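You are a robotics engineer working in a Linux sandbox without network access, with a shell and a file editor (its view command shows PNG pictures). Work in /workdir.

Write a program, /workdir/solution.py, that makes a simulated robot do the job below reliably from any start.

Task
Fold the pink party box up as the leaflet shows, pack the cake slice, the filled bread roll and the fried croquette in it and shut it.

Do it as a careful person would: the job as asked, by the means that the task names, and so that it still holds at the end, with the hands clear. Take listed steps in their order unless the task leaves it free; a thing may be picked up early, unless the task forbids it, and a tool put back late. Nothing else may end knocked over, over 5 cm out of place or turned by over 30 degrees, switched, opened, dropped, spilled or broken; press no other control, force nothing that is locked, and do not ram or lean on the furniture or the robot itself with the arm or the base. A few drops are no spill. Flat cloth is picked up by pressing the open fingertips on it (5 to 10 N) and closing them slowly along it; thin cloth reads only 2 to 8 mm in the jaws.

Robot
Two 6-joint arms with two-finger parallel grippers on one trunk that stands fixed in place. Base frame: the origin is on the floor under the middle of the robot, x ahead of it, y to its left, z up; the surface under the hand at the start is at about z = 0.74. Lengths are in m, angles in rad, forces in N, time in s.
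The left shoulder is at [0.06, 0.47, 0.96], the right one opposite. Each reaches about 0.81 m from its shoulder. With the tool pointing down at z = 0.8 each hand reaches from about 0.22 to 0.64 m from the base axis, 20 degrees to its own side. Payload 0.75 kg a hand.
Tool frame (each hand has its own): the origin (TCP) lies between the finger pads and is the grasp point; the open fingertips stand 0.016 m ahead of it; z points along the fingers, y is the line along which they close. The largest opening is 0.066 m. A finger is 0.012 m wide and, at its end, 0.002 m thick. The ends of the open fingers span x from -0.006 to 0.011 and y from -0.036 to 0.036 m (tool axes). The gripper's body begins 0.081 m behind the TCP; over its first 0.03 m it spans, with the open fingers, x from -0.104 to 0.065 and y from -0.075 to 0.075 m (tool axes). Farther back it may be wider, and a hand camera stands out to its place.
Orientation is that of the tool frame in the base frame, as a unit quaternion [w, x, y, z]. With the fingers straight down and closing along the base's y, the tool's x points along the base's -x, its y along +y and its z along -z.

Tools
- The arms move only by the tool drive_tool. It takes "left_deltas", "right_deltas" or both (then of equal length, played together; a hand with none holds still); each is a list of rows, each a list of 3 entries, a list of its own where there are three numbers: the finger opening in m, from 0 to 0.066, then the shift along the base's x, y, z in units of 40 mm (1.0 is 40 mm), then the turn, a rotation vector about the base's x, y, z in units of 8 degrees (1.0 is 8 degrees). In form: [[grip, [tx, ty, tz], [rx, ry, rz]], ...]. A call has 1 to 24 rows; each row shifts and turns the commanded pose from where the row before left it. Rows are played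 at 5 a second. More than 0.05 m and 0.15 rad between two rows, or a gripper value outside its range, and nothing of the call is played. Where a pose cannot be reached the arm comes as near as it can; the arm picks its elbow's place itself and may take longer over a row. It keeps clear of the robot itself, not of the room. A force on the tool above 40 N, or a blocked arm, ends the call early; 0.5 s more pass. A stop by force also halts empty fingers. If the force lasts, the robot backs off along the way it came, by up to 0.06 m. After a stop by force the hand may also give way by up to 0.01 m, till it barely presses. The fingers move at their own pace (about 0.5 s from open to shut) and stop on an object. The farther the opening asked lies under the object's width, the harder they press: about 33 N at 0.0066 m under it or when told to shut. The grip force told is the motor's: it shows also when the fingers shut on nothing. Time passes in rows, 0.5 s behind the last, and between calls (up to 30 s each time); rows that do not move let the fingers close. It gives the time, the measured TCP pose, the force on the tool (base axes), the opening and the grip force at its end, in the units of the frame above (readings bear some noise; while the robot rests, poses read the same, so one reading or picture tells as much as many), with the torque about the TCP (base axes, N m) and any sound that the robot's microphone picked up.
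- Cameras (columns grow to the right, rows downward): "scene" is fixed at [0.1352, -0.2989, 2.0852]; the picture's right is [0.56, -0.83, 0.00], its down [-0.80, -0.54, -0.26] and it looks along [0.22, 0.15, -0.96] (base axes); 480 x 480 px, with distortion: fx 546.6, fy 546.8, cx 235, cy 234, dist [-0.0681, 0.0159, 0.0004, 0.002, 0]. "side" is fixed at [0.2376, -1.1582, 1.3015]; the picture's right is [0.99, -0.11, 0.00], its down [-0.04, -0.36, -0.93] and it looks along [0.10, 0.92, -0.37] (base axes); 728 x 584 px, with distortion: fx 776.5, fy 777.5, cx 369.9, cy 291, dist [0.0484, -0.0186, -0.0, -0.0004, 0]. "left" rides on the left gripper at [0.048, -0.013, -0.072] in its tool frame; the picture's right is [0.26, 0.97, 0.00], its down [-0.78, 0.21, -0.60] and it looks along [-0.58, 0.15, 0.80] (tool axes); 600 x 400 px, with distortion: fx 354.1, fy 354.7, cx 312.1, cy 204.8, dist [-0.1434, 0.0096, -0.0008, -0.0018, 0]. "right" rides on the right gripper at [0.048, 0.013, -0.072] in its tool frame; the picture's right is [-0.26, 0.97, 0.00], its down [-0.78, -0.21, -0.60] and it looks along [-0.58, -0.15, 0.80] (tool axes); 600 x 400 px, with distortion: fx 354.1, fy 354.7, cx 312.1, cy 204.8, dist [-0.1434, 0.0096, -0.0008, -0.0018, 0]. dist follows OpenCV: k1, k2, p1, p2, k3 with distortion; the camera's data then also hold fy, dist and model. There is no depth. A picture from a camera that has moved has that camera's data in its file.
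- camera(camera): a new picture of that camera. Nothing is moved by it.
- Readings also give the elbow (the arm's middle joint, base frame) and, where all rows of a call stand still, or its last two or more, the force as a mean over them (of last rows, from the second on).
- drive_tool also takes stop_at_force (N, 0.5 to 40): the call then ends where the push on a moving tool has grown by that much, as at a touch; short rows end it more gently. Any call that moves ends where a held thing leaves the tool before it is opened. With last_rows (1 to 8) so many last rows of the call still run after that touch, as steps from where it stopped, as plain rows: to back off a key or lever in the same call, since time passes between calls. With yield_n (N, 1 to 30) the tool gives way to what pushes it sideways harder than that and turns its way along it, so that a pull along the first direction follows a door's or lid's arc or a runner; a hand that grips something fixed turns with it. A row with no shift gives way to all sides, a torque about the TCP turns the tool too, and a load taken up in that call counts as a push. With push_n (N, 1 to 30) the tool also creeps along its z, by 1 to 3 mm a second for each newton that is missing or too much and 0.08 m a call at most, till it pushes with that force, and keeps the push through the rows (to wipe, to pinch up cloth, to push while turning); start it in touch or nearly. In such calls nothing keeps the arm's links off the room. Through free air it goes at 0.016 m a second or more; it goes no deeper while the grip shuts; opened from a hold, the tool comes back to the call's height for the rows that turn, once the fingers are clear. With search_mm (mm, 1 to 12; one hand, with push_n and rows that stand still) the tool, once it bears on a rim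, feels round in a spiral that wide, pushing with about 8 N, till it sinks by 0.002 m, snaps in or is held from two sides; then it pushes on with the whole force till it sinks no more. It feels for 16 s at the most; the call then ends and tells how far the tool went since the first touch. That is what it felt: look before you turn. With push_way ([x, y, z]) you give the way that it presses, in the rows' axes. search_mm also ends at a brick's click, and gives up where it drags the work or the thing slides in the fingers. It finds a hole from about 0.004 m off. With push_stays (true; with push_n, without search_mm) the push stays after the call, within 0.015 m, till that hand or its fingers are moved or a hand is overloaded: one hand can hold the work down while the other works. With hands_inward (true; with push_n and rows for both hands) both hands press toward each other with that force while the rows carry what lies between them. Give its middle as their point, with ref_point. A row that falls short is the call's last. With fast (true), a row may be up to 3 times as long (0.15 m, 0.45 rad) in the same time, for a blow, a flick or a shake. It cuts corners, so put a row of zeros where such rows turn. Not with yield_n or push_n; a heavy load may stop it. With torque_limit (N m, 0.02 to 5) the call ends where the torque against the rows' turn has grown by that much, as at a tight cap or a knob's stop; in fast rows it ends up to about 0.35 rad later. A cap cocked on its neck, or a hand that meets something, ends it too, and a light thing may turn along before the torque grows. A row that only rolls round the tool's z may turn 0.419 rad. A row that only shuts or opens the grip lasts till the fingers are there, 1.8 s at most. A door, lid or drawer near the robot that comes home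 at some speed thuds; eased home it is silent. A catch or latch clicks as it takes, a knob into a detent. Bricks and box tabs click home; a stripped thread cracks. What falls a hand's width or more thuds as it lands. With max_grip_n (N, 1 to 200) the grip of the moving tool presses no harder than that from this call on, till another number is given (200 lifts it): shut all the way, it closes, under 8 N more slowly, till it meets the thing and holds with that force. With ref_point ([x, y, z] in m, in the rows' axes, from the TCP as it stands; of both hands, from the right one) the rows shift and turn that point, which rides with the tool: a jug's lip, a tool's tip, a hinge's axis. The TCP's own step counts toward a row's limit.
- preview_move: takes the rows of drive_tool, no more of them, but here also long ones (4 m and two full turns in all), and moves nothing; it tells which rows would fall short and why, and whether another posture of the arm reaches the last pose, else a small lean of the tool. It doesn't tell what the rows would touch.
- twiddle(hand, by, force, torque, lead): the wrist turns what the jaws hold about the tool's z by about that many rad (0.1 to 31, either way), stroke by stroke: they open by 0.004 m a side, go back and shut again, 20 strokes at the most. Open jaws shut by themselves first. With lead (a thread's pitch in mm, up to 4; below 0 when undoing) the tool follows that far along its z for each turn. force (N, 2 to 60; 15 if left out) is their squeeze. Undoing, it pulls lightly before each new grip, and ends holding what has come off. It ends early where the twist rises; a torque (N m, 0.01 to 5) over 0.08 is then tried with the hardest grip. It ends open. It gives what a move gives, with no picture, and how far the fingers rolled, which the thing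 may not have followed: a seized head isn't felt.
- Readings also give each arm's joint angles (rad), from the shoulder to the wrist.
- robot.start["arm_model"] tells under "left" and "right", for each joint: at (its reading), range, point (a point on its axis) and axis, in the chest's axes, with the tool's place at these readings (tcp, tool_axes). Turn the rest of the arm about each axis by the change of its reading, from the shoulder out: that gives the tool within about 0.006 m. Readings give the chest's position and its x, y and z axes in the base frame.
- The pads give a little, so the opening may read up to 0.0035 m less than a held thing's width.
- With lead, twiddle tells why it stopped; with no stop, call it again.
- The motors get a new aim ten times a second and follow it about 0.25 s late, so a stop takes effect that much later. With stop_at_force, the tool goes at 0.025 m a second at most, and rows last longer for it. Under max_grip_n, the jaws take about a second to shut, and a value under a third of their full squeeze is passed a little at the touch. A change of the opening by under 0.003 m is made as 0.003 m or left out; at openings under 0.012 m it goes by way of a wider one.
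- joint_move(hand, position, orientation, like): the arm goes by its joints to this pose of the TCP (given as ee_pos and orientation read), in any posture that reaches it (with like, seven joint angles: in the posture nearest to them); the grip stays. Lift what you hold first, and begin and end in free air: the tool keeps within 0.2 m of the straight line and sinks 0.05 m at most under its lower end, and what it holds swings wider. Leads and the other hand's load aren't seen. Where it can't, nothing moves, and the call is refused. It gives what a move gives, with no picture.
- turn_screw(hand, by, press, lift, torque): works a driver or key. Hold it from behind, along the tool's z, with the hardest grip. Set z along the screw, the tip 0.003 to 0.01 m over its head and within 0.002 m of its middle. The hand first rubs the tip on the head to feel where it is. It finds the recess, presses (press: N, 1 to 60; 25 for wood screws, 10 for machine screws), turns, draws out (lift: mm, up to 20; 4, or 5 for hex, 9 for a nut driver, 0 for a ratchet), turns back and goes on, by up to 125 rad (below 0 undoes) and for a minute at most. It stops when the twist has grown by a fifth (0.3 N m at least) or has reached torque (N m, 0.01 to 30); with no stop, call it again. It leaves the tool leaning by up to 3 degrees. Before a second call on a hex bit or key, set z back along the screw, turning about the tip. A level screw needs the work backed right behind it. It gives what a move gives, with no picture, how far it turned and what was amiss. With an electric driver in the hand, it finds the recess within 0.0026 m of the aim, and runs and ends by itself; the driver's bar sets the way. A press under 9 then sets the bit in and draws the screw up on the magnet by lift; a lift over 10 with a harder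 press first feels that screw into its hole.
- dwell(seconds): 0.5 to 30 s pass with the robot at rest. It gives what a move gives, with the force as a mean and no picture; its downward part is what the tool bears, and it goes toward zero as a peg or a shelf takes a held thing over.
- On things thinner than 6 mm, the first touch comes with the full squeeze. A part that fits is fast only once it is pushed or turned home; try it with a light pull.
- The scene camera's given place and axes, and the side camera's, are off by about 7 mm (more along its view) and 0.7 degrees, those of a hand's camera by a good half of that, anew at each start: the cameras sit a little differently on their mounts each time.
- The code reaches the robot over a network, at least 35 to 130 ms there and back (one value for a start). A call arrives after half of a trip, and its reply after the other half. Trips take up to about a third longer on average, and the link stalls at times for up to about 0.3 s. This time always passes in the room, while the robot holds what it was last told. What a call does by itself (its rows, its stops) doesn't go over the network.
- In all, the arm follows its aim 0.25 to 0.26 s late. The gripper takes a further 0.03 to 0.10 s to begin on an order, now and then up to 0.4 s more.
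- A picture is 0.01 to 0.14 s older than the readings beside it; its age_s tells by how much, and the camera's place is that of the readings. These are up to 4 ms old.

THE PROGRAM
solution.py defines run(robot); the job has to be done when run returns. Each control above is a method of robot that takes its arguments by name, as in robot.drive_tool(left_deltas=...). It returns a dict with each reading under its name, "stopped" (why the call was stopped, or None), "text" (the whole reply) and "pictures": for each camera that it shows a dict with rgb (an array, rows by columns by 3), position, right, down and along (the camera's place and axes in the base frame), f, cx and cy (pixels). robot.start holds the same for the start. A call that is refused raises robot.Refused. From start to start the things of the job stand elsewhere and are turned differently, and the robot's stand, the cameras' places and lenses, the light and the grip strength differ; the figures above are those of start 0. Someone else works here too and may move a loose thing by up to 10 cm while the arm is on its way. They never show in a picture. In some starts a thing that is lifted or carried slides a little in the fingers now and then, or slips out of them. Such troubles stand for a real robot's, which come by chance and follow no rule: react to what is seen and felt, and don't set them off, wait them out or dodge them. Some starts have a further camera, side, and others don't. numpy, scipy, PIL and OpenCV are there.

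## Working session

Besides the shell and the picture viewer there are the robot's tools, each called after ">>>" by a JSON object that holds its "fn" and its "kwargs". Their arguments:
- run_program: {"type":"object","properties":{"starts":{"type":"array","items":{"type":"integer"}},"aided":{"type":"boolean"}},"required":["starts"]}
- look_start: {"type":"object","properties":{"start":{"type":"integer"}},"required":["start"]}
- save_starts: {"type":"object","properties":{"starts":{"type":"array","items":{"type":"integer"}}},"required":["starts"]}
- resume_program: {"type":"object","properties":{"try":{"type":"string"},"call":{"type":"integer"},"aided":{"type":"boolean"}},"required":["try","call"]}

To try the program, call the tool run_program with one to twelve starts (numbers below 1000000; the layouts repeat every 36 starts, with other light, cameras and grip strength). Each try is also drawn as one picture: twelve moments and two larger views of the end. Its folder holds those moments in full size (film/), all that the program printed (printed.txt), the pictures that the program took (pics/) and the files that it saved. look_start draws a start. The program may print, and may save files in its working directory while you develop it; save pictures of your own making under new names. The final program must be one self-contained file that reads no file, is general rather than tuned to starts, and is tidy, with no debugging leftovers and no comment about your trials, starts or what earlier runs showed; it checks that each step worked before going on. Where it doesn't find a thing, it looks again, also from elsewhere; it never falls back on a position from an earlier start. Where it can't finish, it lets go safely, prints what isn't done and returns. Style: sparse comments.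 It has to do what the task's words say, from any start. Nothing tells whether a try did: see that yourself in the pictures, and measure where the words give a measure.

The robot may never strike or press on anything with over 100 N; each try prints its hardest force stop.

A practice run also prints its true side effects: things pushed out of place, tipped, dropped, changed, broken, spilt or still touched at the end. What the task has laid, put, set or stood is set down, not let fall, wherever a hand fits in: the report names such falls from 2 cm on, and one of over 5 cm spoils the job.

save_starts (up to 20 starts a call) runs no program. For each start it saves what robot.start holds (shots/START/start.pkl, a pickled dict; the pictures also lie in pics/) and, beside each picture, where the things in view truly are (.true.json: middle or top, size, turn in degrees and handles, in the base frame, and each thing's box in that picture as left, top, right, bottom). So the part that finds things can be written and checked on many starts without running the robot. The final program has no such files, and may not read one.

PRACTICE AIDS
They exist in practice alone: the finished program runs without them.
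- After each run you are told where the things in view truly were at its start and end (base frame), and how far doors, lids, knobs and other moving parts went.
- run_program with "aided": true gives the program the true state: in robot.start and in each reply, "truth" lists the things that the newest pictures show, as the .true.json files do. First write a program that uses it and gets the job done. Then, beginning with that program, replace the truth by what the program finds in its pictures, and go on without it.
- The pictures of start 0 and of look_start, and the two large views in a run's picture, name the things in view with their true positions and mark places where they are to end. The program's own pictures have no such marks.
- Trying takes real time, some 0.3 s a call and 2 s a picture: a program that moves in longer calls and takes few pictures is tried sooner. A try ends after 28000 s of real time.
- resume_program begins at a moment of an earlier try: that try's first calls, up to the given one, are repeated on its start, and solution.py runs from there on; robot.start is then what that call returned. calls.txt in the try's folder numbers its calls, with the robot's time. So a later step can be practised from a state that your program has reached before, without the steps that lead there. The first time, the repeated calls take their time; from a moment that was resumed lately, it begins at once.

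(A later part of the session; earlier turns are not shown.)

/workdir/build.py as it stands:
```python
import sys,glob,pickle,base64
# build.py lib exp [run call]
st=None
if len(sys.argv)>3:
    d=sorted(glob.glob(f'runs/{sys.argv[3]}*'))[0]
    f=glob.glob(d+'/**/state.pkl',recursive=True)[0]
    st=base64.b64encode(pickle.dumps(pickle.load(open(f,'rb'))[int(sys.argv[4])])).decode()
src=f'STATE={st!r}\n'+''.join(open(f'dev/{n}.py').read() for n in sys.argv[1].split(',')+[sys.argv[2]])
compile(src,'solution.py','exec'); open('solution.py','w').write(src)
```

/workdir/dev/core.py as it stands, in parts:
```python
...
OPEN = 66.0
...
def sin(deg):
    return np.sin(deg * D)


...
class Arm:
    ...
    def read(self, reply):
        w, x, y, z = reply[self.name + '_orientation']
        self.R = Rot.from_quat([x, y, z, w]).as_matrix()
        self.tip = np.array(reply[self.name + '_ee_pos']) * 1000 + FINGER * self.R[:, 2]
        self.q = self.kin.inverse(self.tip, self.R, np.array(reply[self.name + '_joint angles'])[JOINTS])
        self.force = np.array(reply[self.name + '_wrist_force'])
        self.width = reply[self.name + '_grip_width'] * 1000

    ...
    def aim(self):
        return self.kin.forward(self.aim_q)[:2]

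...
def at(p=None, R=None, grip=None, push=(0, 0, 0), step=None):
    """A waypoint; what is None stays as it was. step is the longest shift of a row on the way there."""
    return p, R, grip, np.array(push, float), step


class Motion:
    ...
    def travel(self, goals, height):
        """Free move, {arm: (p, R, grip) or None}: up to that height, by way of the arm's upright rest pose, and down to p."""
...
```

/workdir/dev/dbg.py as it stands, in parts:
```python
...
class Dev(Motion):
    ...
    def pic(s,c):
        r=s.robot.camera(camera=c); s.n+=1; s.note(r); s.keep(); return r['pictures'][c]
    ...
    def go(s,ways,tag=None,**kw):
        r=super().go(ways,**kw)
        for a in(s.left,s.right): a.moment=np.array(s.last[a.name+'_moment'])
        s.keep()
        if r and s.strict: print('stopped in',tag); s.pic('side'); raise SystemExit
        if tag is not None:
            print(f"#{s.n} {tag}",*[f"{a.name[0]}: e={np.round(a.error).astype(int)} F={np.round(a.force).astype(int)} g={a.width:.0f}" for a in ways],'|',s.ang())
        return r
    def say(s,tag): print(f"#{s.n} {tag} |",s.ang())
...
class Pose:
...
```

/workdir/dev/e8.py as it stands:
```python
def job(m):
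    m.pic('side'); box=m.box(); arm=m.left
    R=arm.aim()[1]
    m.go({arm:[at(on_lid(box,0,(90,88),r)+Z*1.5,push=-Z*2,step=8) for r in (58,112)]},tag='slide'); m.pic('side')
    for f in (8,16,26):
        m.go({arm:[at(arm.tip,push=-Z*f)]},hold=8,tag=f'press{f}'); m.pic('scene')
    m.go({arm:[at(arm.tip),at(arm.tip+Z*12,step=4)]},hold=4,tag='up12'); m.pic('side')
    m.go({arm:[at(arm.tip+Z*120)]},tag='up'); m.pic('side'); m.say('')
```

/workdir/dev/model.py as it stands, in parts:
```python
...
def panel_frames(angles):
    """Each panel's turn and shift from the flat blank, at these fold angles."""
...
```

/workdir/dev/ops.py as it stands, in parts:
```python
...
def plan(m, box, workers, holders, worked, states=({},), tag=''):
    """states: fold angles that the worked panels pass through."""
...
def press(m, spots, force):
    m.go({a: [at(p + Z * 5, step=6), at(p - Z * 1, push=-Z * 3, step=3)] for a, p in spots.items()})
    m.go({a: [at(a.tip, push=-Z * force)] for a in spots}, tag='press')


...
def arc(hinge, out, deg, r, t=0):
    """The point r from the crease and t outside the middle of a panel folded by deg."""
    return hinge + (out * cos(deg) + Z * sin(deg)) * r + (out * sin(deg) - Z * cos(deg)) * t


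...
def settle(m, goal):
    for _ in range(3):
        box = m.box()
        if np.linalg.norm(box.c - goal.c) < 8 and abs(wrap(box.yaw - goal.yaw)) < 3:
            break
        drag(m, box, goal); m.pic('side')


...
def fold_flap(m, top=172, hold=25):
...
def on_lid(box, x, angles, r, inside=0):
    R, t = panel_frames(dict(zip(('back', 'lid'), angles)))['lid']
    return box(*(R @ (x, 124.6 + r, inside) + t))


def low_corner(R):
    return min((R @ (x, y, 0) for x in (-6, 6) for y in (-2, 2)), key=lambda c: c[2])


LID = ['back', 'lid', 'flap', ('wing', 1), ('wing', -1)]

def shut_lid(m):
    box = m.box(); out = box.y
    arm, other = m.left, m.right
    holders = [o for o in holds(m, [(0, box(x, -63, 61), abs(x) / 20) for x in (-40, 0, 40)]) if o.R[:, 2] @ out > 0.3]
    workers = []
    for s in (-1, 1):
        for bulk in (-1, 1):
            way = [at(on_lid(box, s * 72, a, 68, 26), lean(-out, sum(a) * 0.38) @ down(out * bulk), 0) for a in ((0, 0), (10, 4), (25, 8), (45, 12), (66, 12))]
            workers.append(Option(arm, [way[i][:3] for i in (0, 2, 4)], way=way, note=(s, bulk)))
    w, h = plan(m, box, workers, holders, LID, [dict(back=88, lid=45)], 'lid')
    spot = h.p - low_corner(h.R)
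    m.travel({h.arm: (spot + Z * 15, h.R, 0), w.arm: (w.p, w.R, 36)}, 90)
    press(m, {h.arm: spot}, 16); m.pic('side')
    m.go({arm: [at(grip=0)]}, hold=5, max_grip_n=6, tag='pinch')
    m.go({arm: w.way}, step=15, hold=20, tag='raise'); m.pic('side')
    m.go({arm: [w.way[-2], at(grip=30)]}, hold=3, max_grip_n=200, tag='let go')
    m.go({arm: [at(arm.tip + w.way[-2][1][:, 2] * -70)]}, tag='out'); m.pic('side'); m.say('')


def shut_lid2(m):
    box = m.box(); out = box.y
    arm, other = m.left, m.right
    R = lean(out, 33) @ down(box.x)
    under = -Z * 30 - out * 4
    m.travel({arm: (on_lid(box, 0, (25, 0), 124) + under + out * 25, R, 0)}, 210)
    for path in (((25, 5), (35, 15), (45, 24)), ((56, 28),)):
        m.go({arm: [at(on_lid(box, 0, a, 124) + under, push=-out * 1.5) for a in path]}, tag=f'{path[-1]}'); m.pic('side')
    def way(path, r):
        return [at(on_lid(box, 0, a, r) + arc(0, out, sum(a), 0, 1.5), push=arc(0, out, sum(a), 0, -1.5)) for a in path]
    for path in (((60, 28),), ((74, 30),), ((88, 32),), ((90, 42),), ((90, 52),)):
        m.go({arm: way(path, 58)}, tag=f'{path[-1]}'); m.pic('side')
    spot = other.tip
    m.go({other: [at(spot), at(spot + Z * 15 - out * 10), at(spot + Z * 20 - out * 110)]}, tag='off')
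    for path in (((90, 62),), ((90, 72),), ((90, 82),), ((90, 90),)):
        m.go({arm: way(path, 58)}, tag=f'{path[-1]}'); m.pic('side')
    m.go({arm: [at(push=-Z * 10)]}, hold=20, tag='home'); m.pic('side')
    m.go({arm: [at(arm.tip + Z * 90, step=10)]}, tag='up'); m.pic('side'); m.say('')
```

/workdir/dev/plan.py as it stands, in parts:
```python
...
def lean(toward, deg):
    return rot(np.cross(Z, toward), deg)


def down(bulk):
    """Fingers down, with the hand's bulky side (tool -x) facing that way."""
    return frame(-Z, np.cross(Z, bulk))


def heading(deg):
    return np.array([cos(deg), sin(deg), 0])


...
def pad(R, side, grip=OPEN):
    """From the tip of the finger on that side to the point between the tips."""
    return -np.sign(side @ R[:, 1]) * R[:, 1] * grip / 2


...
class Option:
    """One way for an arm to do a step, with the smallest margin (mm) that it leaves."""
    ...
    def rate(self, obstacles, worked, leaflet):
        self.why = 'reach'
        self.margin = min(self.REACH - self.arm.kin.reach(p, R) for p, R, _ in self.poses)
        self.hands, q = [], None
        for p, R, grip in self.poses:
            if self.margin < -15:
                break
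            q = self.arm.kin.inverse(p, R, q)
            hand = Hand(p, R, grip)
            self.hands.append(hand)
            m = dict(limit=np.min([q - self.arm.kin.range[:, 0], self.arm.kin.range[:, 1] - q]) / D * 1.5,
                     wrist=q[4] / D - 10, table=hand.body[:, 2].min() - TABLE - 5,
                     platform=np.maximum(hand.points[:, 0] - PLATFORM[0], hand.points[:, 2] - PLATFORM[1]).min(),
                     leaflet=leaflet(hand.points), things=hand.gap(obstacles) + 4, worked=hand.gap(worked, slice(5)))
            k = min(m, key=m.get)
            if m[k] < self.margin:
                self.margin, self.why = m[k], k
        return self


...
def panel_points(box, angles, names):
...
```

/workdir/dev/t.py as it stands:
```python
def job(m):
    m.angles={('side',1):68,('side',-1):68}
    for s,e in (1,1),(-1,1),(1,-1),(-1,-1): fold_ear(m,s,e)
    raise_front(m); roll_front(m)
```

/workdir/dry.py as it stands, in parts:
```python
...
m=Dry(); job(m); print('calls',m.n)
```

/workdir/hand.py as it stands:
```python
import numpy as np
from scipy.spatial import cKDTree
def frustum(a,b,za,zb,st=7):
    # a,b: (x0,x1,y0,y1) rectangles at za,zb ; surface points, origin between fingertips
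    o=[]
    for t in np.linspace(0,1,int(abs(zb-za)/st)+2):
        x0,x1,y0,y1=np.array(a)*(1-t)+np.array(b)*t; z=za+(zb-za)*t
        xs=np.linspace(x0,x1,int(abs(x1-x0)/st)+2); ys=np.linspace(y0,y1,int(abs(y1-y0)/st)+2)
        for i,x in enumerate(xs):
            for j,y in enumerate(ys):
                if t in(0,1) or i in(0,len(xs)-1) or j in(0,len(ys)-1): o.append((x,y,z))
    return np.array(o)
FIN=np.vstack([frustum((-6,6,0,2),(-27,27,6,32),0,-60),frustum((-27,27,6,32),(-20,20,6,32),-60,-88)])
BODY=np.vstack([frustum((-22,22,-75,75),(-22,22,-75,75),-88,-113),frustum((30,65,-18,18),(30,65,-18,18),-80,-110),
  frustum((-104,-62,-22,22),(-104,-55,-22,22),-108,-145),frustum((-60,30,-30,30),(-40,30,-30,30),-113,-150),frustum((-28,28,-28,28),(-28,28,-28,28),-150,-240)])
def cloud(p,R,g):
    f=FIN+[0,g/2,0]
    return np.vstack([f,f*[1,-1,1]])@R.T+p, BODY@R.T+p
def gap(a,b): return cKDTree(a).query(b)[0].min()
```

```bash
cd /workdir && cat runs/049_start0/printed.txt | cut -c1-170 | tail -32; tail -20 runs/049_start0/solution.py
```

```text
#164 press l: e=[0 0 0] F=[-7  8 16] g=0 r: e=[0 0 0] F=[-4 -1 13] g=0 | fw=90 iw=85 lbe=86 ls=90 rbe=85 rs=90 wt=94 box=387,72,5
#165 drag l: e=[-3 -1 -1] F=[-2  0 11] g=0 r: e=[7 0 2] F=[ 1 -1  1] g=0 |  box=402,-93,3
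#166 up l: e=[ 0 -1  1] F=[ 0 -2 -5] g=0 r: e=[5 2 2] F=[ 5  3 -5] g=0 |  box=402,-93,3
#170 press l: e=[0 0 0] F=[-1  0 13] g=0 r: e=[0 0 0] F=[-2  2 11] g=0 |  box=403,-93,3
#171 drag l: e=[1 0 0] F=[-3  0 13] g=0 r: e=[ 6 -4  0] F=[3 1 1] g=0 |  box=404,-115,2
#172 up l: e=[ 6 -2  3] F=[ 5 -4 -4] g=0 r: e=[4 0 1] F=[ 3  2 -5] g=0 |  box=404,-115,2
plan wing left (0, 30, 12, -1) m=20(reach) right (0, 0, 22, 310) m=24(limit) apart=22
#177 press r: e=[1 0 0] F=[-2  1 26] g=0 |  box=404,-114,2
#178 edge l: e=[ 2 -3 -1] F=[11  2  7] g=66 |  box=404,-114,2
#179 lift l: e=[-28 -25  -6] F=[ 8 -5 -3] g=66 | rlw=10 box=404,-114,2
#180 drop l: e=[ 4 -2  2] F=[-9  4  3] g=66 |  box=404,-114,2
#182 top l: e=[-6 -6 -5] F=[ 2  0 11] g=16 | rlw=172 box=404,-114,2
#183 back l: e=[ 2 -2  0] F=[-1  0 -3] g=66 | rlw=101 box=404,-114,2
#184 end |  box=404,-114,2
plan wing right (0, 30, 12, -1) m=11(wrist) left (0, -30, 34, 265) m=13(wrist) apart=23
#188 press l: e=[ 0  0 -1] F=[-4  4 25] g=0 |  box=404,-118,2
#189 edge r: e=[4 1 4] F=[-11  -2  -2] g=66 |  box=405,-118,2
#190 lift r: e=[ 7 -1  4] F=[-12  -6   1] g=66 | llw=43 box=411,-118,3
#191 drop r: e=[ 3 -1 -1] F=[1 1 2] g=66 | llw=17 box=411,-118,3
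#193 top r: e=[11 -9 -5] F=[ -8 -11  12] g=17 | llw=172 box=411,-118,3
#194 back r: e=[1 0 0] F=[ 5  8 -4] g=66 | llw=101 box=411,-118,3
#195 end |  box=411,-118,3
plan flap left (0, -20, 17, -1) m=20(reach) right (0, 0, 22, 140) m=16(things) apart=16
#199 press r: e=[0 0 0] F=[-2 -3 23] g=0 |  box=410,-115,4
#200 edge l: e=[ 0  5 -2] F=[-2 14  0] g=66 |  box=409,-115,4
#201 lift l: e=[ 1 -9  9] F=[2 6 2] g=66 | lf=61 box=409,-116,3
#202 drop l: e=[-1 -2  1] F=[ 1 -1  2] g=66 | lf=28 box=409,-116,3
#204 top l: e=[-5 -3 -2] F=[-8  8 14] g=17 | lf=172 box=409,-116,3
#205 back l: e=[-1  0 -3] F=[ 6 -5 -3] g=66 | lf=102 box=409,-116,3
#206 end |  box=409,-116,3
    m.travel({h.arm: (h.p + Z * 15, h.R, 0), w.arm: (w.p + Z * 15, w.R, OPEN)}, 85)
    press(m, {h.arm: h.p}, 20)
    fold_flat(m, w.arm, w.hinge, out, 49.8, w.R, top, hold)
    m.angles['wing', s] = 95


def fold_flap(m, top=172, hold=25):
    box = m.box(); out = box.y
    w, h = plan(m, box, pushers(m, [(x, box(x, 247.1, 1.5), abs(x) / 20) for x in (-30, 0, 30)], out, lambda c: [(arc(c, out, 0, 60), OPEN), (arc(c, out, 165, 36), 16)]),
                holds(m, [(x, box(x + d, y, 3), abs(d) / 5) for x in (-30, 0, 30) for d in (-15, 0, 15) for y in (135, 150)]), ['flap'], [{'flap': 135}], 'flap')
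    m.travel({h.arm: (h.p + Z * 15, h.R, 0), w.arm: (w.p + Z * 15, w.R, OPEN)}, 85)
    press(m, {h.arm: h.p}, 20)
    fold_flat(m, w.arm, w.hinge, out, 49.6, w.R, top, hold)
    m.angles['flap'] = 100
def job(m):
    m.angles.update(front=90,top=90,inner=90); m.pic('side')
    settle(m,Pose(400,-118,0))
    fold_wing(m,1); m.pic('side'); m.say('end')
    fold_wing(m,-1); m.pic('side'); m.say('end')
    fold_flap(m); m.pic('side'); m.say('end')
```

```bash
cd /workdir && python3 - <<'E'
s=open('dev/ops.py').read()
s=s[:s.index('def shut_lid2')]
s=s.replace("m.angles['flap'] = 100","m.angles['flap'] = 70")
s+='''def on_flap(box, angles, r):
    R, t = panel_frames(dict(zip(('back', 'lid', 'flap'), angles)))['flap']
    return box(*(R @ (0, 247.1 + r, 0) + t))


def shut_lid2(m):
    box = m.box(); out = box.y
    arm, other = m.left, m.right
    R = lean(out, 33) @ down(box.x)
    shift = pad(R, -out)
    under = -Z * 30 - out * 4 + shift
    m.travel({arm: (on_lid(box, 0, (25, 0), 124) + under + out * 25, R, OPEN)}, 210)
    m.go({arm: [at(on_lid(box, 0, a, 124) + under, push=-out * 1.5) for a in ((25, 5), (45, 5), (62, 10))]}, tag='up'); m.pic('side')
    def way(path, r=55):
        return [at(on_lid(box, 0, a, r) + arc(0, out, sum(a), 0, 1.5) + shift, push=arc(0, out, sum(a), 0, -1.5)) for a in path]
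    m.go({arm: way(((70, 10), (85, 14), (90, 25), (90, 40)))}, tag='40'); m.pic('side')
    spot = other.tip
    R2 = other.aim()[1]
    m.go({other: [at(spot), at(spot + Z * 10 - out * 12), at(box(0, -100, 92))]}, tag='off'); m.pic('side')
    m.go({arm: way(((90, 50), (90, 60)))}, tag='60'); m.pic('side')
    for a, r in (((90, 60, 70), 42), ((90, 60, 90), 36), ((90, 61, 108), 30), ((90, 71, 105), 30)):
        m.go({other: [at(on_flap(box, a, r) - out * 2, push=out * 2, step=8)], arm: way([a[:2]])}, tag=f'tuck{a}'); m.pic('side')
    m.go({other: [at(box(0, -100, 92))]}, tag='off'); m.pic('side')
    for path in (((90, 80),), ((90, 90),)):
        m.go({arm: way(path)}, tag=f'{path[-1]}'); m.pic('side')
    m.go({arm: [at(push=-Z * 8)]}, hold=20, tag='home'); m.pic('side')
    m.go({arm: [at(arm.tip + Z * 90 + out * 10, step=10)]}, tag='up'); m.pic('side'); m.say('')
    m.go({arm: [at()]}, hold=22, tag='wait'); m.pic('scene'); m.say('')
'''
open('dev/ops.py','w').write(s)
open('dev/e8.py','w').write('''def job(m):
    m.pic('side')
    fold_flap(m,top=118); m.pic('side')
    settle(m,Pose(385,10,0))
    shut_lid(m); shut_lid2(m)
''')
E
python3 build.py core,model,dbg,plan,ops e8 049 195
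```

```text
(no output)
```

>>> {"fn": "resume_program", "kwargs": {"try": "049_start0", "call": 195, "aided": true}}

```text
start 0: the program ran to its end; ended at 525 s after 66 calls; force stops 0; side effects: cajita flap is still touched; picture: runs/054_start0/film.png
truly, at the start (base frame, m): pink party box middle [0.442, 0.023, 0.741], turned 6.0 degrees; cake slice middle [0.299, -0.232, 0.754], turned -64.0 degrees; pink party box inside top [0.442, 0.025, 0.743], turned 6.0 degrees; filled bread roll middle [0.508, -0.228, 0.754], turned -114.0 degrees; fried croquette middle [0.609, -0.286, 0.75], turned 136.0 degrees; pink party box left side middle [0.332, 0.012, 0.741], turned to -0.0 degrees (shut 90.0, open 0.0); pink party box inner wall middle [0.459, -0.136, 0.741], turned to -0.0 degrees (shut 90.0, open 0.0); pink party box left front ear middle [0.342, -0.08, 0.741], turned to -0.0 degrees (shut 90.0, open 0.0); pink party box left back ear middle [0.322, 0.104, 0.741], turned to 0.0 degrees (shut 90.0, open 0.0); pink party box wall top middle [0.455, -0.104, 0.741], turned to -0.0 degrees (shut 90.0, open 0.0); pink party box front wall middle [0.452, -0.072, 0.741], turned to -0.0 degrees (shut 90.0, open 0.0); pink party box back wall middle [0.432, 0.119, 0.741], turned to -0.0 degrees (shut 90.0, open 0.0); pink party box left lid wing middle [0.324, 0.201, 0.741], turned to 0.0 degrees (shut 90.0, open 0.0); pink party box lid middle [0.422, 0.209, 0.741], turned to -0.0 degrees (shut 90.0, open 0.0); pink party box right side middle [0.552, 0.035, 0.741], turned to -0.0 degrees (shut 90.0, open 0.0); pink party box right front ear middle [0.562, -0.057, 0.741], turned to -0.0 degrees (shut 90.0, open 0.0)
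truly, at the end (base frame, m): pink party box middle [0.384, -0.139, 0.742], turned 0.0 degrees; cake slice middle [0.297, -0.241, 0.754], turned -65.0 degrees; filled bread roll middle [0.508, -0.228, 0.754], turned -114.0 degrees; fried croquette middle [0.609, -0.286, 0.75], turned 136.0 degrees; pink party box lid flap middle [0.383, 0.018, 0.906], turned to 70.9 degrees (shut 90.0, open 0.0); pink party box lid middle [0.383, 0.002, 0.835], turned to 14.4 degrees (shut 90.0, open 0.0); pink party box right back ear middle [0.436, -0.073, 0.771], turned to 86.5 degrees (shut 90.0, open 0.0); pink party box left back ear middle [0.331, -0.074, 0.77], turned to 86.8 degrees (shut 90.0, open 0.0); pink party box back wall middle [0.383, -0.051, 0.762], turned to 44.3 degrees (shut 90.0, open 0.0); pink party box wall top middle [0.384, -0.202, 0.799], turned to 94.2 degrees (shut 90.0, open 0.0); pink party box right lid wing middle [0.456, -0.015, 0.848], turned to 101.1 degrees (shut 90.0, open 0.0); pink party box right side middle [0.465, -0.138, 0.771], turned to 89.7 degrees (shut 90.0, open 0.0); pink party box left lid wing middle [0.307, -0.015, 0.848], turned to 91.5 degrees (shut 90.0, open 0.0); pink party box left side middle [0.302, -0.139, 0.771], turned to 90.0 degrees (shut 90.0, open 0.0); pink party box inner wall middle [0.384, -0.198, 0.77], turned to 85.1 degrees (shut 90.0, open 0.0); pink party box front wall middle [0.384, -0.205, 0.771], turned to 89.5 degrees (shut 90.0, open 0.0)
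truly, parts that move: pink party box left side turns from 90 (shut) to 0 (open) degrees: -0 at the start, -0 to 90.1 on the way, 90 at the end; pink party box inner wall turns from 90 (shut) to 0 (open) degrees: -0 at the start, -0 to 85.2 on the way, 85.1 at the end; pink party box left front ear turns from 90 (shut) to 0 (open) degrees: -0 at the start, -0 to -0 on the way, -0 at the end; pink party box left back ear turns from 90 (shut) to 0 (open) degrees: 0 at the start, 0 to 90.1 on the way, 86.8 at the end; pink party box wall top turns from 90 (shut) to 0 (open) degrees: -0 at the start, -0 to 94.2 on the way, 94.2 at the end; pink party box front wall turns from 90 (shut) to 0 (open) degrees: -0 at the start, -0 to 90.4 on the way, 89.5 at the end; pink party box back wall turns from 90 (shut) to 0 (open) degrees: -0 at the start, -0 to 90.4 on the way, 44.3 at the end; pink party box left lid wing turns from 90 (shut) to 0 (open) degrees: 0 at the start, 0 to 172 on the way, 91.5 at the end
 l: e=[ 0  5 -3] F=[-1 14 -1] g=66 |  box=410,-114,3
#202 lift l: e=[ 1 -9  9] F=[2 5 2] g=66 | lf=63 box=410,-115,3
#203 drop l: e=[-1 -2  0] F=[ 1 -1  2] g=66 | lf=29 box=410,-115,3
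#205 top l: e=[-4 -7  1] F=[-6  6  3] g=40 | lf=123 box=410,-115,3
#206 back l: e=[-2  0 -3] F=[ 7 -4 -3] g=66 | lf=70 box=410,-115,3
#210 press l: e=[0 0 0] F=[-7  7  9] g=0 r: e=[0 0 0] F=[-4 -3 11] g=0 |  box=409,-117,3
#211 drag l: e=[ 4 -2  1] F=[0 0 0] g=0 r: e=[-1 -2 -1] F=[-4 -2 10] g=0 |  box=389,-10,1
#212 up l: e=[ 4 -2  2] F=[ 2 -1 -4] g=0 r: e=[ 8 -4  1] F=[ 2  1 -4] g=0 | wt=94 box=389,-10,1
#216 press l: e=[0 0 0] F=[-7  6 14] g=0 r: e=[0 0 0] F=[-5 -6 11] g=0 |  box=389,-10,1
#217 drag l: e=[ 3 -1  0] F=[-1  2  1] g=0 r: e=[ 2 -1  0] F=[-2 -1 10] g=0 |  box=384,7,0
#218 up l: e=[ 4 -2  1] F=[ 2 -1 -4] g=0 r: e=[ 5 -2 -1] F=[ 0  0 -4] g=0 |  box=384,7,0
plan lid left (-1, 1) m=30(wrist) right (0, 30, 34, 220) m=14(things) apart=24
#223 press r: e=[0 0 0] F=[-8 -6 21] g=0 |  box=384,7,0
#225 pinch l: e=[-3  1 -2] F=[0 1 2] g=7 | llw=81 box=384,7,0
#227 raise l: e=[-2  2 -1] F=[-4 11  0] g=2 | bw=71 lbe=88 llw=92 lid=2 rbe=88 box=386,8,0 t1
#229 let go l: e=[ 1  3 -3] F=[ 4 -8 -2] g=30 | bw=26 lbe=86 lid=-1 rbe=85 box=386,8,0
#230 out l: e=[-1  0 -2] F=[-4  8 -2] g=30 |  box=386,8,0
#231  |  box=386,8,0
#234 up l: e=[-2 -3 -1] F=[ 0  0 -5] g=66 | bw=66 lbe=88 lid=6 rbe=88 box=386,8,0
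#236 40 l: e=[2 1 0] F=[-5  6  2] g=66 | bw=90 lbe=90 lid=35 rbe=90 box=386,8,0
#238 off r: e=[ 5 -1  0] F=[ 6  5 -4] g=0 | bw=44 lbe=87 lid=14 rbe=86 box=386,-128,1
#240 60 l: e=[-2 -2 -1] F=[-5  4  2] g=66 | bw=46 box=386,-130,1
#242 tuck(90, 60, 70) r: e=[-3  4  1] F=[-6 -6  1] g=0 l: e=[-1 -3 -1] F=[-6  4  2] g=66 |  box=386,-130,1
#244 tuck(90, 60, 90) r: e=[-3  4  2] F=[-4 -6  1] g=0 l: e=[-1 -3 -1] F=[-3  4  2] g=66 |  box=386,-130,1
#246 tuck(90, 61, 108) r: e=[-2  4  1] F=[-5 -6  1] g=0 l: e=[-1 -3  0] F=[-4  4  2] g=66 |  box=386,-130,1
#248 tuck(90, 71, 105) r: e=[2 3 1] F=[1 1 2] g=0 l: e=[-1 -1  0] F=[-6  5  3] g=66 |  box=386,-130,1
#250 off r: e=[ 6 -2  0] F=[ 6  4 -2] g=0 |  box=386,-130,1
#252 (90, 80) l: e=[-1  0 -1] F=[-4  4  3] g=66 |  box=386,-130,1
#254 (90, 90) l: e=[-1  0  0] F=[-4  4  2] g=66 | bw=44 box=386,-130,1
#256 home l: e=[ -5   4 -12] F=[0 1 2] g=66 | bw=40 lf=72 box=384,-138,0
#258 up l: e=[1 0 1] F=[ 2 -3 -3] g=66 | bw=45 lf=71 box=384,-139,0
#259  |  box=384,-139,0
#260 wait l: e=[2 1 2] F=[ 3 -2 -4] g=66 |  box=384,-139,0
#261  |  box=384,-139,0
```

```bash
cd /workdir && python3 - <<'E'
s=open('dev/ops.py').read()
s=s[:s.index('def shut_lid(')]
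s+='''def shut_lid(m):
    box = m.box(); out = box.y
    arm, other = m.left, m.right
    R2 = lean(box.R @ heading(240), 32) @ down(box.x)
    spot = box(-70, -63, 61) - low_corner(R2)
    way = [at(on_lid(box, -72, a, 68, 26), lean(-out, sum(a) * 0.38) @ down(out), 0) for a in ((0, 0), (10, 4), (25, 8), (45, 12), (66, 12))]
    m.travel({other: (spot + Z * 15, R2, 0), arm: (*way[0][:2], 36)}, 90)
    press(m, {other: spot}, 16); m.pic('side')
    m.go({arm: [at(grip=0)]}, hold=5, max_grip_n=6, tag='pinch')
    m.go({arm: way}, step=15, hold=20, tag='raise'); m.pic('side')
    m.go({arm: [way[-2], at(grip=30)]}, hold=3, max_grip_n=200, tag='let go')
    m.go({arm: [at(arm.tip + way[-2][1][:, 2] * -70)]}, tag='out'); m.pic('side'); m.say('')


def on_flap(box, angles, r):
    R, t = panel_frames(dict(zip(('back', 'lid', 'flap'), angles)))['flap']
    return box(*(R @ (0, 247.1 + r, 0) + t))


def shut_lid2(m):
    box = m.box(); out = box.y
    arm, other = m.left, m.right
    R = lean(out, 38) @ down(box.x)
    shift = pad(R, -out)
    under = -Z * 30 - out * 4 + shift
    x = -40
    m.travel({arm: (on_lid(box, x, (25, 0), 124) + under + out * 25, R, OPEN)}, 210)
    m.go({arm: [at(on_lid(box, x, a, 124) + under, push=-out * 1.5) for a in ((25, 5), (45, 5), (62, 10))]}, tag='up'); m.pic('side')
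    def way(path):
        return [at(on_lid(box, x, a, 50 / sin(max(a[1], 58))) + arc(0, out, sum(a), 0, 1.5) + shift, push=arc(0, out, sum(a), 0, -1.5)) for a in path]
    m.go({arm: way(((70, 10), (85, 14), (90, 25), (90, 40), (90, 50), (90, 61)))}, tag='61'); m.pic('side')
    spot = other.tip
    m.go({other: [at(spot), at(spot + Z * 8, step=4), at(box(-70, -100, 85)), at(box(-70, -95, 125)), at(box(-30, -70, 135))]}, tag='off'); m.pic('side')
    for p, a in (((-60, 105), 61), ((-48, 92), 61), ((-50, 76), 72)):
        m.go({other: [at(box(-30, *p) - out * 3, push=out * 2, step=8)], arm: way([(90, a)])}, tag=f'tuck{p}'); m.pic('side')
    m.go({other: [at(box(-30, -100, 92))]}, tag='off'); m.pic('side')
    for path in (((90, 80),), ((90, 90),)):
        m.go({arm: way(path)}, tag=f'{path[-1]}'); m.pic('side')
    m.go({arm: [at(push=-Z * 8)]}, hold=20, tag='home'); m.pic('side')
    m.go({arm: [at(arm.tip + Z * 90 + out * 10, step=10)]}, tag='up'); m.pic('side'); m.say('')
    m.go({arm: [at()]}, hold=22, tag='wait'); m.pic('scene'); m.say('')
'''
open('dev/ops.py','w').write(s)
open('dev/e8.py','w').write('''def job(m):
    m.pic('side')
    shut_lid(m); shut_lid2(m)
''')
open('dev/t.py','w').write('''def job(m):
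    m.angles={('side', 1): 90, ('ear', 1, 1): 85, ('ear', 1, -1): 85, ('side', -1): 90, ('ear', -1, 1): 85, ('ear', -1, -1): 85, 'front': 90, 'top': 90, 'inner': 90, ('wing', 1): 95, ('wing', -1): 95, 'flap': 70}
    shut_lid(m); shut_lid2(m)
''')
E
python3 dry.py plan,ops t 385 10 0;  python3 build.py core,model,dbg,plan,ops e8 054 219
```

```text
1 None 31 rows r.q5=13 l.lim=10 l.reach=604
2 None 4 rows r.q5=10
3 press 3 rows r.q5=10
4 pinch 1 rows l.fin=1('wing', -1)
5 raise 14 rows HH=12 l.fin=1('wing', -1)
11 off 12 rows r.q5=10
12 tuck(-60, 105) 4 rows r.q5=19
13 tuck(-48, 92) 3 rows r.q5=18
14 tuck(-50, 76) 3 rows r.q5=16
15 off 2 rows r.q5=15
calls 20
```

```bash
cd /workdir && python3 - <<'E'
s=open('dev/ops.py').read()
a=s.index('def shut_lid(');b=s.index('    m.go({arm: [at(grip=0)]}, hold=5')
s=s[:a]+'''def shut_lid(m):
    box = m.box(); out = box.y
    arm, other = m.left, m.right
    holders = []
    for way in (190, 210, 230):
        for deg in (20, 26, 32):
            for bulk in range(0, 360, 30):
                R = lean(box.R @ heading(way), deg) @ down(box.R @ heading(bulk))
                holders.append(Option(other, [(box(-74, -63, 61) - low_corner(R), R, 0)], deg / 10, note=(way, deg, bulk)))
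    workers = []
    for s in (-1, 1):
        way = [at(on_lid(box, s * 72, a, 68, 26), lean(-out, sum(a) * 0.36) @ down(out), 0) for a in ((0, 0), (10, 4), (25, 8), (45, 12), (66, 12))]
        workers.append(Option(arm, [way[i][:3] for i in (0, 2, 4)], way=way, note=s))
    w, h = plan(m, box, workers, holders, LID, [dict(back=90, lid=a) for a in range(20, 63, 6)], 'lid')
    way = w.way
    m.travel({other: (h.p + Z * 15, h.R, 0), arm: (*way[0][:2], 36)}, 90)
    press(m, {other: h.p}, 16); m.pic('side')
'''+s[b:]
s=s.replace("at(box(-70, -100, 85)), at(box(-70, -95, 125)), at(box(-30, -70, 135))]","at(box(-80, -100, 85)), at(box(-70, -95, 125), lean(-out, 25) @ down(-np.cross(Z, other.R[:, 1] * [1, 1, 0]) * np.sign(np.cross(Z, other.R[:, 1]) @ other.R[:, 0]))), at(box(-30, -70, 135))]")
open('dev/ops.py','w').write(s)
E
python3 dry.py plan,ops t 385 10 0;  python3 build.py core,model,dbg,plan,ops e8 054 219
```

```text
plan lid left -1 m=30(wrist) right (210, 32, 210) m=6(things) apart=19
1 None 44 rows l.lim=10 l.reach=604
2 None 4 rows r.plat=7
3 press 3 rows r.plat=7
4 pinch 1 rows l.fin=1('wing', -1)
5 raise 14 rows HH=19 l.fin=1('wing', -1)
11 off 14 rows r.plat=7 r.lim=2
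12 tuck(-60, 105) 4 rows r.lim=2
13 tuck(-48, 92) 3 rows r.lim=2
14 tuck(-50, 76) 3 rows r.lim=2
15 off 2 rows r.lim=2
calls 20
```

```bash
cd /workdir && python3 - <<'E'
s=open('dev/ops.py').read()
a=s.index('    m.go({other: [at(spot), at(spot + Z * 8');b=s.index("    for p, a in (((-60, 105)")
s=s[:a]+'''    m.go({other: [at(spot), at(spot + Z * 8, step=4), at(box(-84, -110, 85))]}, tag='off'); m.pic('side')
    R2 = lean(-out, 25) @ down(box.x)
    m.travel({other: (box(-30, -110, 135), R2, 0)}, 100)
    m.go({other: [at(box(-30, -70, 135))]}, free=True, tag='ready'); m.pic('side')
'''+s[b:]
open('dev/ops.py','w').write(s)
E
python3 dry.py plan,ops t 385 10 0;  python3 build.py core,model,dbg,plan,ops e8 054 219
```

```text
plan lid left -1 m=30(wrist) right (210, 32, 210) m=6(things) apart=19
1 None 44 rows l.lim=10 l.reach=604
2 None 4 rows r.plat=7
3 press 3 rows r.plat=7
4 pinch 1 rows l.fin=1('wing', -1)
5 raise 14 rows HH=19 l.fin=1('wing', -1)
11 off 8 rows r.plat=7
calls 22
```

>>> {"fn": "resume_program", "kwargs": {"try": "054_start0", "call": 219, "aided": true}}

```text
start 0: the program ran to its end; ended at 479 s after 6 calls; force stops 0; side effects: cajita roll is still touched; picture: runs/055_start0/film.png
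truly, at the start (base frame, m): pink party box middle [0.442, 0.023, 0.741], turned 6.0 degrees; cake slice middle [0.299, -0.232, 0.754], turned -64.0 degrees; pink party box inside top [0.442, 0.025, 0.743], turned 6.0 degrees; filled bread roll middle [0.508, -0.228, 0.754], turned -114.0 degrees; fried croquette middle [0.609, -0.286, 0.75], turned 136.0 degrees; pink party box left side middle [0.332, 0.012, 0.741], turned to -0.0 degrees (shut 90.0, open 0.0); pink party box inner wall middle [0.459, -0.136, 0.741], turned to -0.0 degrees (shut 90.0, open 0.0); pink party box left front ear middle [0.342, -0.08, 0.741], turned to -0.0 degrees (shut 90.0, open 0.0); pink party box left back ear middle [0.322, 0.104, 0.741], turned to 0.0 degrees (shut 90.0, open 0.0); pink party box wall top middle [0.455, -0.104, 0.741], turned to -0.0 degrees (shut 90.0, open 0.0); pink party box front wall middle [0.452, -0.072, 0.741], turned to -0.0 degrees (shut 90.0, open 0.0); pink party box back wall middle [0.432, 0.119, 0.741], turned to -0.0 degrees (shut 90.0, open 0.0); pink party box left lid wing middle [0.324, 0.201, 0.741], turned to 0.0 degrees (shut 90.0, open 0.0); pink party box lid middle [0.422, 0.209, 0.741], turned to -0.0 degrees (shut 90.0, open 0.0); pink party box right side middle [0.552, 0.035, 0.741], turned to -0.0 degrees (shut 90.0, open 0.0); pink party box right front ear middle [0.562, -0.057, 0.741], turned to -0.0 degrees (shut 90.0, open 0.0)
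truly, at the end (base frame, m): pink party box middle [0.385, 0.007, 0.742], turned 0.0 degrees; cake slice middle [0.299, -0.232, 0.754], turned -64.0 degrees; pink party box inside top [0.385, 0.009, 0.743], turned 0.0 degrees; filled bread roll middle [0.508, -0.228, 0.754], turned -114.0 degrees; fried croquette middle [0.609, -0.286, 0.75], turned 136.0 degrees; pink party box left lid wing middle [0.313, 0.197, 0.762], turned to 101.3 degrees (shut 90.0, open 0.0); pink party box wall top middle [0.384, -0.055, 0.799], turned to 94.1 degrees (shut 90.0, open 0.0); pink party box left side middle [0.303, 0.008, 0.771], turned to 90.0 degrees (shut 90.0, open 0.0); pink party box front wall middle [0.384, -0.059, 0.771], turned to 90.4 degrees (shut 90.0, open 0.0); pink party box inner wall middle [0.384, -0.052, 0.77], turned to 85.2 degrees (shut 90.0, open 0.0); pink party box lid middle [0.386, 0.194, 0.742], turned to 0.0 degrees (shut 90.0, open 0.0); pink party box lid flap middle [0.387, 0.263, 0.764], turned to 70.0 degrees (shut 90.0, open 0.0); pink party box left back ear middle [0.333, 0.073, 0.77], turned to 85.5 degrees (shut 90.0, open 0.0); pink party box back wall middle [0.386, 0.103, 0.742], turned to -0.0 degrees (shut 90.0, open 0.0); pink party box right lid wing middle [0.459, 0.196, 0.762], turned to 101.2 degrees (shut 90.0, open 0.0); pink party box right side middle [0.466, 0.007, 0.771], turned to 89.9 degrees (shut 90.0, open 0.0)
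truly, parts that move: pink party box left side turns from 90 (shut) to 0 (open) degrees: -0 at the start, -0 to 90 on the way, 90 at the end; pink party box inner wall turns from 90 (shut) to 0 (open) degrees: -0 at the start, -0 to 85.2 on the way, 85.2 at the end; pink party box left front ear turns from 90 (shut) to 0 (open) degrees: -0 at the start, -0 to -0 on the way, -0 at the end; pink party box left back ear turns from 90 (shut) to 0 (open) degrees: 0 at the start, 0 to 85.7 on the way, 85.5 at the end; pink party box wall top turns from 90 (shut) to 0 (open) degrees: -0 at the start, -0 to 94.1 on the way, 94.1 at the end; pink party box front wall turns from 90 (shut) to 0 (open) degrees: -0 at the start, -0 to 90.4 on the way, 90.4 at the end; pink party box back wall turns from 90 (shut) to 0 (open) degrees: -0 at the start, -0 to -0 on the way, -0 at the end; pink party box left lid wing turns from 90 (shut) to 0 (open) degrees: 0 at the start, 0 to 101.3 on the way, 101.3 at the end
plan lid left -1 m=30(wrist) right (210, 32, 210) m=6(things) apart=19
#224 !! right hand out of reach, approached as far as the arm can: row 2 (row 2: the arm would meet the robot's body; short by 0.003 m and 0.0 rad)
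stopped in press
```

```bash
cd /workdir && sed -i 's/hand.points\[:, 2\] - PLATFORM\[1\]).min(),/hand.points[:, 2] - PLATFORM[1]).min() - 10,/' dev/plan.py && cat > dev/t.py <<'E'
def job(m):
    m.angles={('side', 1): 90, ('ear', 1, 1): 85, ('ear', 1, -1): 85, ('side', -1): 90, ('ear', -1, 1): 85, ('ear', -1, -1): 85, 'front': 90, 'top': 90, 'inner': 90, ('wing', 1): 95, ('wing', -1): 95, 'flap': 70}
    for X0,Y0,yaw in ((385,10,0),(400,30,0),(415,20,0),(385,30,-15),(385,30,15),(360,-20,0)):
        box=Pose(X0,Y0,yaw)
        swept=np.vstack([panel_points(box,{**m.angles,'back':90,'lid':a},LID) for a in range(20,63,6)])
        now=panel_points(box,m.angles,LID)
        for s in(-1,1):
            os=[]
            for way in (190,210,230,250,270):
                for deg in (14,20,26,32):
                    for bulk in range(0,360,30):
                        R=lean(box.R@(heading(way)*[-s,1,1]),deg)@down(box.R@heading(bulk))
                        o=Option(m.right,[(box(s*75,-63,61)-low_corner(R),R,0)],0,note=(way,deg,bulk)).rate(swept,now,leaflet)
                        os.append(o)
            os.sort(key=lambda o:-o.margin)
            print(X0,Y0,yaw,s,*[f'{o.note}{o.margin:.0f}{o.why[:4]}' for o in os[:5]])
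E
python3 dry.py plan,ops t 385 10 0
```

```text
385 10 0 -1 (190, 32, 30)7thin (210, 32, 0)7thin (210, 26, 120)6thin (210, 26, 300)6thin (210, 32, 30)6thin
385 10 0 1 (230, 32, 60)7thin (230, 32, 240)7thin (230, 32, 270)5thin (230, 32, 90)5thin (230, 26, 240)5thin
400 30 0 -1 (210, 32, 120)9thin (210, 32, 300)9thin (190, 32, 120)9thin (190, 32, 300)9thin (190, 32, 30)7thin
400 30 0 1 (250, 32, 60)4thin (250, 32, 240)4thin (250, 32, 30)4thin (250, 32, 150)3thin (250, 32, 330)3thin
415 20 0 -1 (210, 32, 120)9thin (210, 32, 300)9thin (190, 32, 120)9thin (190, 32, 300)9thin (190, 32, 30)7thin
415 20 0 1 (250, 32, 60)4thin (250, 32, 240)4thin (250, 32, 30)4thin (250, 32, 150)3thin (250, 32, 330)3thin
385 30 -15 -1 (210, 32, 0)7thin (210, 32, 30)6thin (190, 32, 30)6plat (230, 26, 300)5thin (230, 26, 120)5thin
385 30 -15 1 (210, 32, 60)9thin (210, 32, 240)9thin (210, 32, 0)7thin (210, 32, 180)7thin (230, 32, 60)7thin
385 30 15 -1 (190, 32, 120)9thin (190, 32, 300)9thin (190, 32, 30)7thin (190, 32, 210)7thin (210, 26, 120)6thin
385 30 15 1 (270, 32, 30)2thin (270, 32, 210)2thin (270, 32, 120)0thin (270, 32, 300)0thin (270, 32, 60)0thin
360 -20 0 -1 (210, 32, 150)5plat (230, 26, 300)5thin (230, 26, 120)5thin (210, 26, 120)5plat (210, 26, 300)5plat
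360 -20 0 1 (210, 32, 60)9thin (210, 32, 240)9thin (210, 32, 0)7thin (210, 32, 180)7thin (230, 32, 60)7thin
calls 0
```

```bash
cd /workdir && python3 - <<'E'
s=open('dev/ops.py').read()
s=s[:s.index('def shut_lid(')]
s+='''def shut_lid(m):
    box = m.box(); out = box.y
    arm, other = m.left, m.right
    R2 = lean(-out, 36) @ down(box.x)
    spot = box(0, -63, 61) - low_corner(R2) * [0, 1, 1]
    way = [at(on_lid(box, -72, a, 68, 26), lean(-out, sum(a) * 0.38) @ down(out), 0) for a in ((0, 0), (10, 4), (25, 8), (45, 12), (66, 12))]
    m.travel({other: (spot + Z * 15, R2, 0), arm: (*way[0][:2], 36)}, 90)
    press(m, {other: spot}, 16); m.pic('side')
    m.go({arm: [at(grip=0)]}, hold=5, max_grip_n=6, tag='pinch')
    m.go({arm: way}, step=15, hold=20, tag='raise'); m.pic('side')
    m.go({arm: [way[-2], at(grip=30)]}, hold=3, max_grip_n=200, tag='let go')
    m.go({arm: [at(arm.tip + way[-2][1][:, 2] * -70)], other: [at(other.tip), at(other.tip + Z * 10, step=5), at(box(0, -85, 65)), at(box(0, -85, 35)), at(box(0, -71, 35), step=5)]}, tag='out'); m.pic('side'); m.say('')


def shut_lid2(m):
    box = m.box(); out = box.y
    arm, other = m.left, m.right
    R = lean(out, 38) @ down(box.x)
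    shift = pad(R, -out)
    under = -Z * 30 - out * 4 + shift
    x = 0
    m.travel({arm: (on_lid(box, x, (25, 0), 124) + under + out * 25, R, OPEN)}, 210)
    m.go({arm: [at(on_lid(box, x, a, 124) + under, push=-out * 1.5) for a in ((25, 5), (45, 5), (62, 10))]}, tag='up'); m.pic('side')
    def way(path):
        return [at(on_lid(box, x, a, 50 / sin(max(a[1], 58))) + arc(0, out, sum(a), 0, 1.5) + shift, push=arc(0, out, sum(a), 0, -1.5)) for a in path]
    m.go({arm: way(((70, 10), (85, 14), (90, 25)))}, tag='25'); m.pic('side')
    m.go({arm: way(((90, 40), (90, 50), (90, 61)))}, tag='61'); m.pic('side')
    m.go({other: [at(box(0, -80, 40), step=4), at(box(0, -105, 70)), at(box(0, -105, 125)), at(box(0, -70, 135))]}, free=True, tag='off'); m.pic('side')
    for p, a in (((-60, 105), 61), ((-48, 92), 61), ((-50, 76), 72)):
        m.go({other: [at(box(0, *p) - out * 3, push=out * 2, step=8)], arm: way([(90, a)])}, tag=f'tuck{p}'); m.pic('side')
    m.go({other: [at(box(0, -100, 92))]}, tag='off'); m.pic('side')
    for path in (((90, 80),), ((90, 90),)):
        m.go({arm: way(path)}, tag=f'{path[-1]}'); m.pic('side')
    m.go({arm: [at(push=-Z * 8)]}, hold=20, tag='home'); m.pic('side')
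    m.go({arm: [at(arm.tip + Z * 90 + out * 10, step=10)]}, tag='up'); m.pic('side'); m.say('')
    m.go({arm: [at()]}, hold=22, tag='wait'); m.pic('scene'); m.say('')
'''
open('dev/ops.py','w').write(s)
open('dev/t.py','w').write('''def job(m):
    m.angles={('side', 1): 90, ('ear', 1, 1): 85, ('ear', 1, -1): 85, ('side', -1): 90, ('ear', -1, 1): 85, ('ear', -1, -1): 85, 'front': 90, 'top': 90, 'inner': 90, ('wing', 1): 95, ('wing', -1): 95, 'flap': 70}
    shut_lid(m); shut_lid2(m)
''')
E
python3 dry.py plan,ops t 385 10 0;  python3 build.py core,model,dbg,plan,ops e8 054 219
```

```text
1 None 31 rows l.lim=10 l.reach=604
4 pinch 1 rows l.fin=1('wing', -1)
5 raise 14 rows l.fin=1('wing', -1)
calls 21
```

>>> {"fn": "resume_program", "kwargs": {"try": "054_start0", "call": 219, "aided": true}}

```text
start 0: the program ran to its end; ended at 525 s after 41 calls; force stops 0; side effects: cajita lid is still touched; picture: runs/056_start0/film.png
truly, at the start (base frame, m): pink party box middle [0.442, 0.023, 0.741], turned 6.0 degrees; cake slice middle [0.299, -0.232, 0.754], turned -64.0 degrees; pink party box inside top [0.442, 0.025, 0.743], turned 6.0 degrees; filled bread roll middle [0.508, -0.228, 0.754], turned -114.0 degrees; fried croquette middle [0.609, -0.286, 0.75], turned 136.0 degrees; pink party box left side middle [0.332, 0.012, 0.741], turned to -0.0 degrees (shut 90.0, open 0.0); pink party box inner wall middle [0.459, -0.136, 0.741], turned to -0.0 degrees (shut 90.0, open 0.0); pink party box left front ear middle [0.342, -0.08, 0.741], turned to -0.0 degrees (shut 90.0, open 0.0); pink party box left back ear middle [0.322, 0.104, 0.741], turned to 0.0 degrees (shut 90.0, open 0.0); pink party box wall top middle [0.455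, -0.104, 0.741], turned to -0.0 degrees (shut 90.0, open 0.0); pink party box front wall middle [0.452, -0.072, 0.741], turned to -0.0 degrees (shut 90.0, open 0.0); pink party box back wall middle [0.432, 0.119, 0.741], turned to -0.0 degrees (shut 90.0, open 0.0); pink party box left lid wing middle [0.324, 0.201, 0.741], turned to 0.0 degrees (shut 90.0, open 0.0); pink party box lid middle [0.422, 0.209, 0.741], turned to -0.0 degrees (shut 90.0, open 0.0); pink party box right side middle [0.552, 0.035, 0.741], turned to -0.0 degrees (shut 90.0, open 0.0); pink party box right front ear middle [0.562, -0.057, 0.741], turned to -0.0 degrees (shut 90.0, open 0.0)
truly, at the end (base frame, m): pink party box middle [0.4, -0.124, 0.742], turned 4.0 degrees; cake slice middle [0.299, -0.232, 0.754], turned -64.0 degrees; pink party box inside top [0.4, -0.122, 0.743], turned 4.0 degrees; filled bread roll middle [0.508, -0.228, 0.754], turned -114.0 degrees; fried croquette middle [0.609, -0.286, 0.75], turned 136.0 degrees; pink party box lid flap middle [0.388, 0.03, 0.912], turned to 61.0 degrees (shut 90.0, open 0.0); pink party box lid middle [0.389, 0.012, 0.838], turned to 13.0 degrees (shut 90.0, open 0.0); pink party box left back ear middle [0.343, -0.064, 0.77], turned to 87.0 degrees (shut 90.0, open 0.0); pink party box wall top middle [0.405, -0.187, 0.799], turned to 93.6 degrees (shut 90.0, open 0.0); pink party box back wall middle [0.393, -0.038, 0.763], turned to 47.2 degrees (shut 90.0, open 0.0); pink party box left side middle [0.318, -0.13, 0.771], turned to 90.0 degrees (shut 90.0, open 0.0); pink party box right back ear middle [0.447, -0.055, 0.771], turned to 86.8 degrees (shut 90.0, open 0.0); pink party box inner wall middle [0.404, -0.183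, 0.77], turned to 85.7 degrees (shut 90.0, open 0.0); pink party box right lid wing middle [0.463, 0.001, 0.851], turned to 101.0 degrees (shut 90.0, open 0.0); pink party box left lid wing middle [0.314, -0.011, 0.851], turned to 91.3 degrees (shut 90.0, open 0.0); pink party box front wall middle [0.405, -0.191, 0.771], turned to 89.5 degrees (shut 90.0, open 0.0)
truly, parts that move: pink party box left side turns from 90 (shut) to 0 (open) degrees: -0 at the start, -0 to 90 on the way, 90 at the end; pink party box inner wall turns from 90 (shut) to 0 (open) degrees: -0 at the start, -0 to 85.7 on the way, 85.7 at the end; pink party box left front ear turns from 90 (shut) to 0 (open) degrees: -0 at the start, -0 to -0 on the way, -0 at the end; pink party box left back ear turns from 90 (shut) to 0 (open) degrees: 0 at the start, 0 to 98 on the way, 87 at the end; pink party box wall top turns from 90 (shut) to 0 (open) degrees: -0 at the start, -0 to 94.3 on the way, 93.6 at the end; pink party box front wall turns from 90 (shut) to 0 (open) degrees: -0 at the start, -0 to 90.4 on the way, 89.5 at the end; pink party box back wall turns from 90 (shut) to 0 (open) degrees: -0 at the start, -1.1 to 90.8 on the way, 47.2 at the end; pink party box left lid wing turns from 90 (shut) to 0 (open) degrees: 0 at the start, 0 to 101.3 on the way, 91.3 at the end
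#224 press r: e=[ 0 -1  0] F=[-5  0 18] g=0 | fw=90 iw=85 lbe=86 llw=101 ls=90 lf=70 rbe=84 rs=90 wt=94 box=384,7,0 t1
#226 pinch l: e=[-2 -1 -1] F=[ 1 -1  1] g=11 | llw=91 box=384,7,0 t1
#228 raise l: e=[-2  0 -1] F=[-4  7  0] g=2 | bw=70 lbe=88 lid=2 rlw=101 box=385,6,0 t1
#230 let go l: e=[ 1  2 -3] F=[ 5 -9 -2] g=30 | bw=26 lbe=86 lid=-1 box=385,6,0
#231 out l: e=[-3 -1 -1] F=[-3  7 -1] g=30 r: e=[1 1 0] F=[-5 -6  3] g=0 |  box=386,11,0
#232  |  box=386,11,0
#235 up l: e=[-1 -1  0] F=[ 0  1 -4] g=66 | bw=62 lid=5 rbe=88 box=387,12,1 t2
#237 25 l: e=[2 0 2] F=[-5  6  2] g=66 | bw=90 lbe=90 lid=8 rbe=90 box=388,19,1 t17
#239 61 l: e=[18 15  2] F=[-5 18  9] g=65 | lbe=97 lid=33 lf=50 rbe=97 box=403,2,-2 t7
#241 off r: e=[ 0  2 -1] F=[-6 -6  0] g=0 | bw=57 lbe=88 lid=14 lf=57 rbe=88 box=400,-92,5
#243 tuck(-60, 105) r: e=[-1  2  2] F=[2 1 3] g=0 l: e=[ 0 -2 -1] F=[-4  4  2] g=66 |  box=400,-93,5
#245 tuck(-48, 92) r: e=[-2  3  2] F=[-5 -5  1] g=0 l: e=[ 0 -2 -1] F=[-3  4  2] g=66 |  box=400,-93,5
#247 tuck(-50, 76) r: e=[1 1 2] F=[1 2 3] g=0 l: e=[ 1 -3  2] F=[-2  2  3] g=66 |  box=400,-93,5
#249 off r: e=[ 5 -4  0] F=[ 7  6 -2] g=0 |  box=400,-94,5
#251 (90, 80) l: e=[ 1 -2  2] F=[-2  2  3] g=66 | bw=54 box=400,-94,5
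#253 (90, 90) l: e=[ 0 -1  1] F=[-5  4  4] g=66 | bw=50 box=400,-104,5
#255 home l: e=[ -4   4 -11] F=[ 0 -1  3] g=66 | bw=43 box=399,-123,5
#257 up l: e=[4 1 1] F=[ 4 -5 -4] g=66 | bw=47 lid=13 lf=61 box=400,-124,4
#258  |  box=400,-124,4
#259 wait l: e=[4 2 2] F=[ 4 -3 -4] g=66 |  box=400,-124,4
#260  |  box=400,-124,4
```

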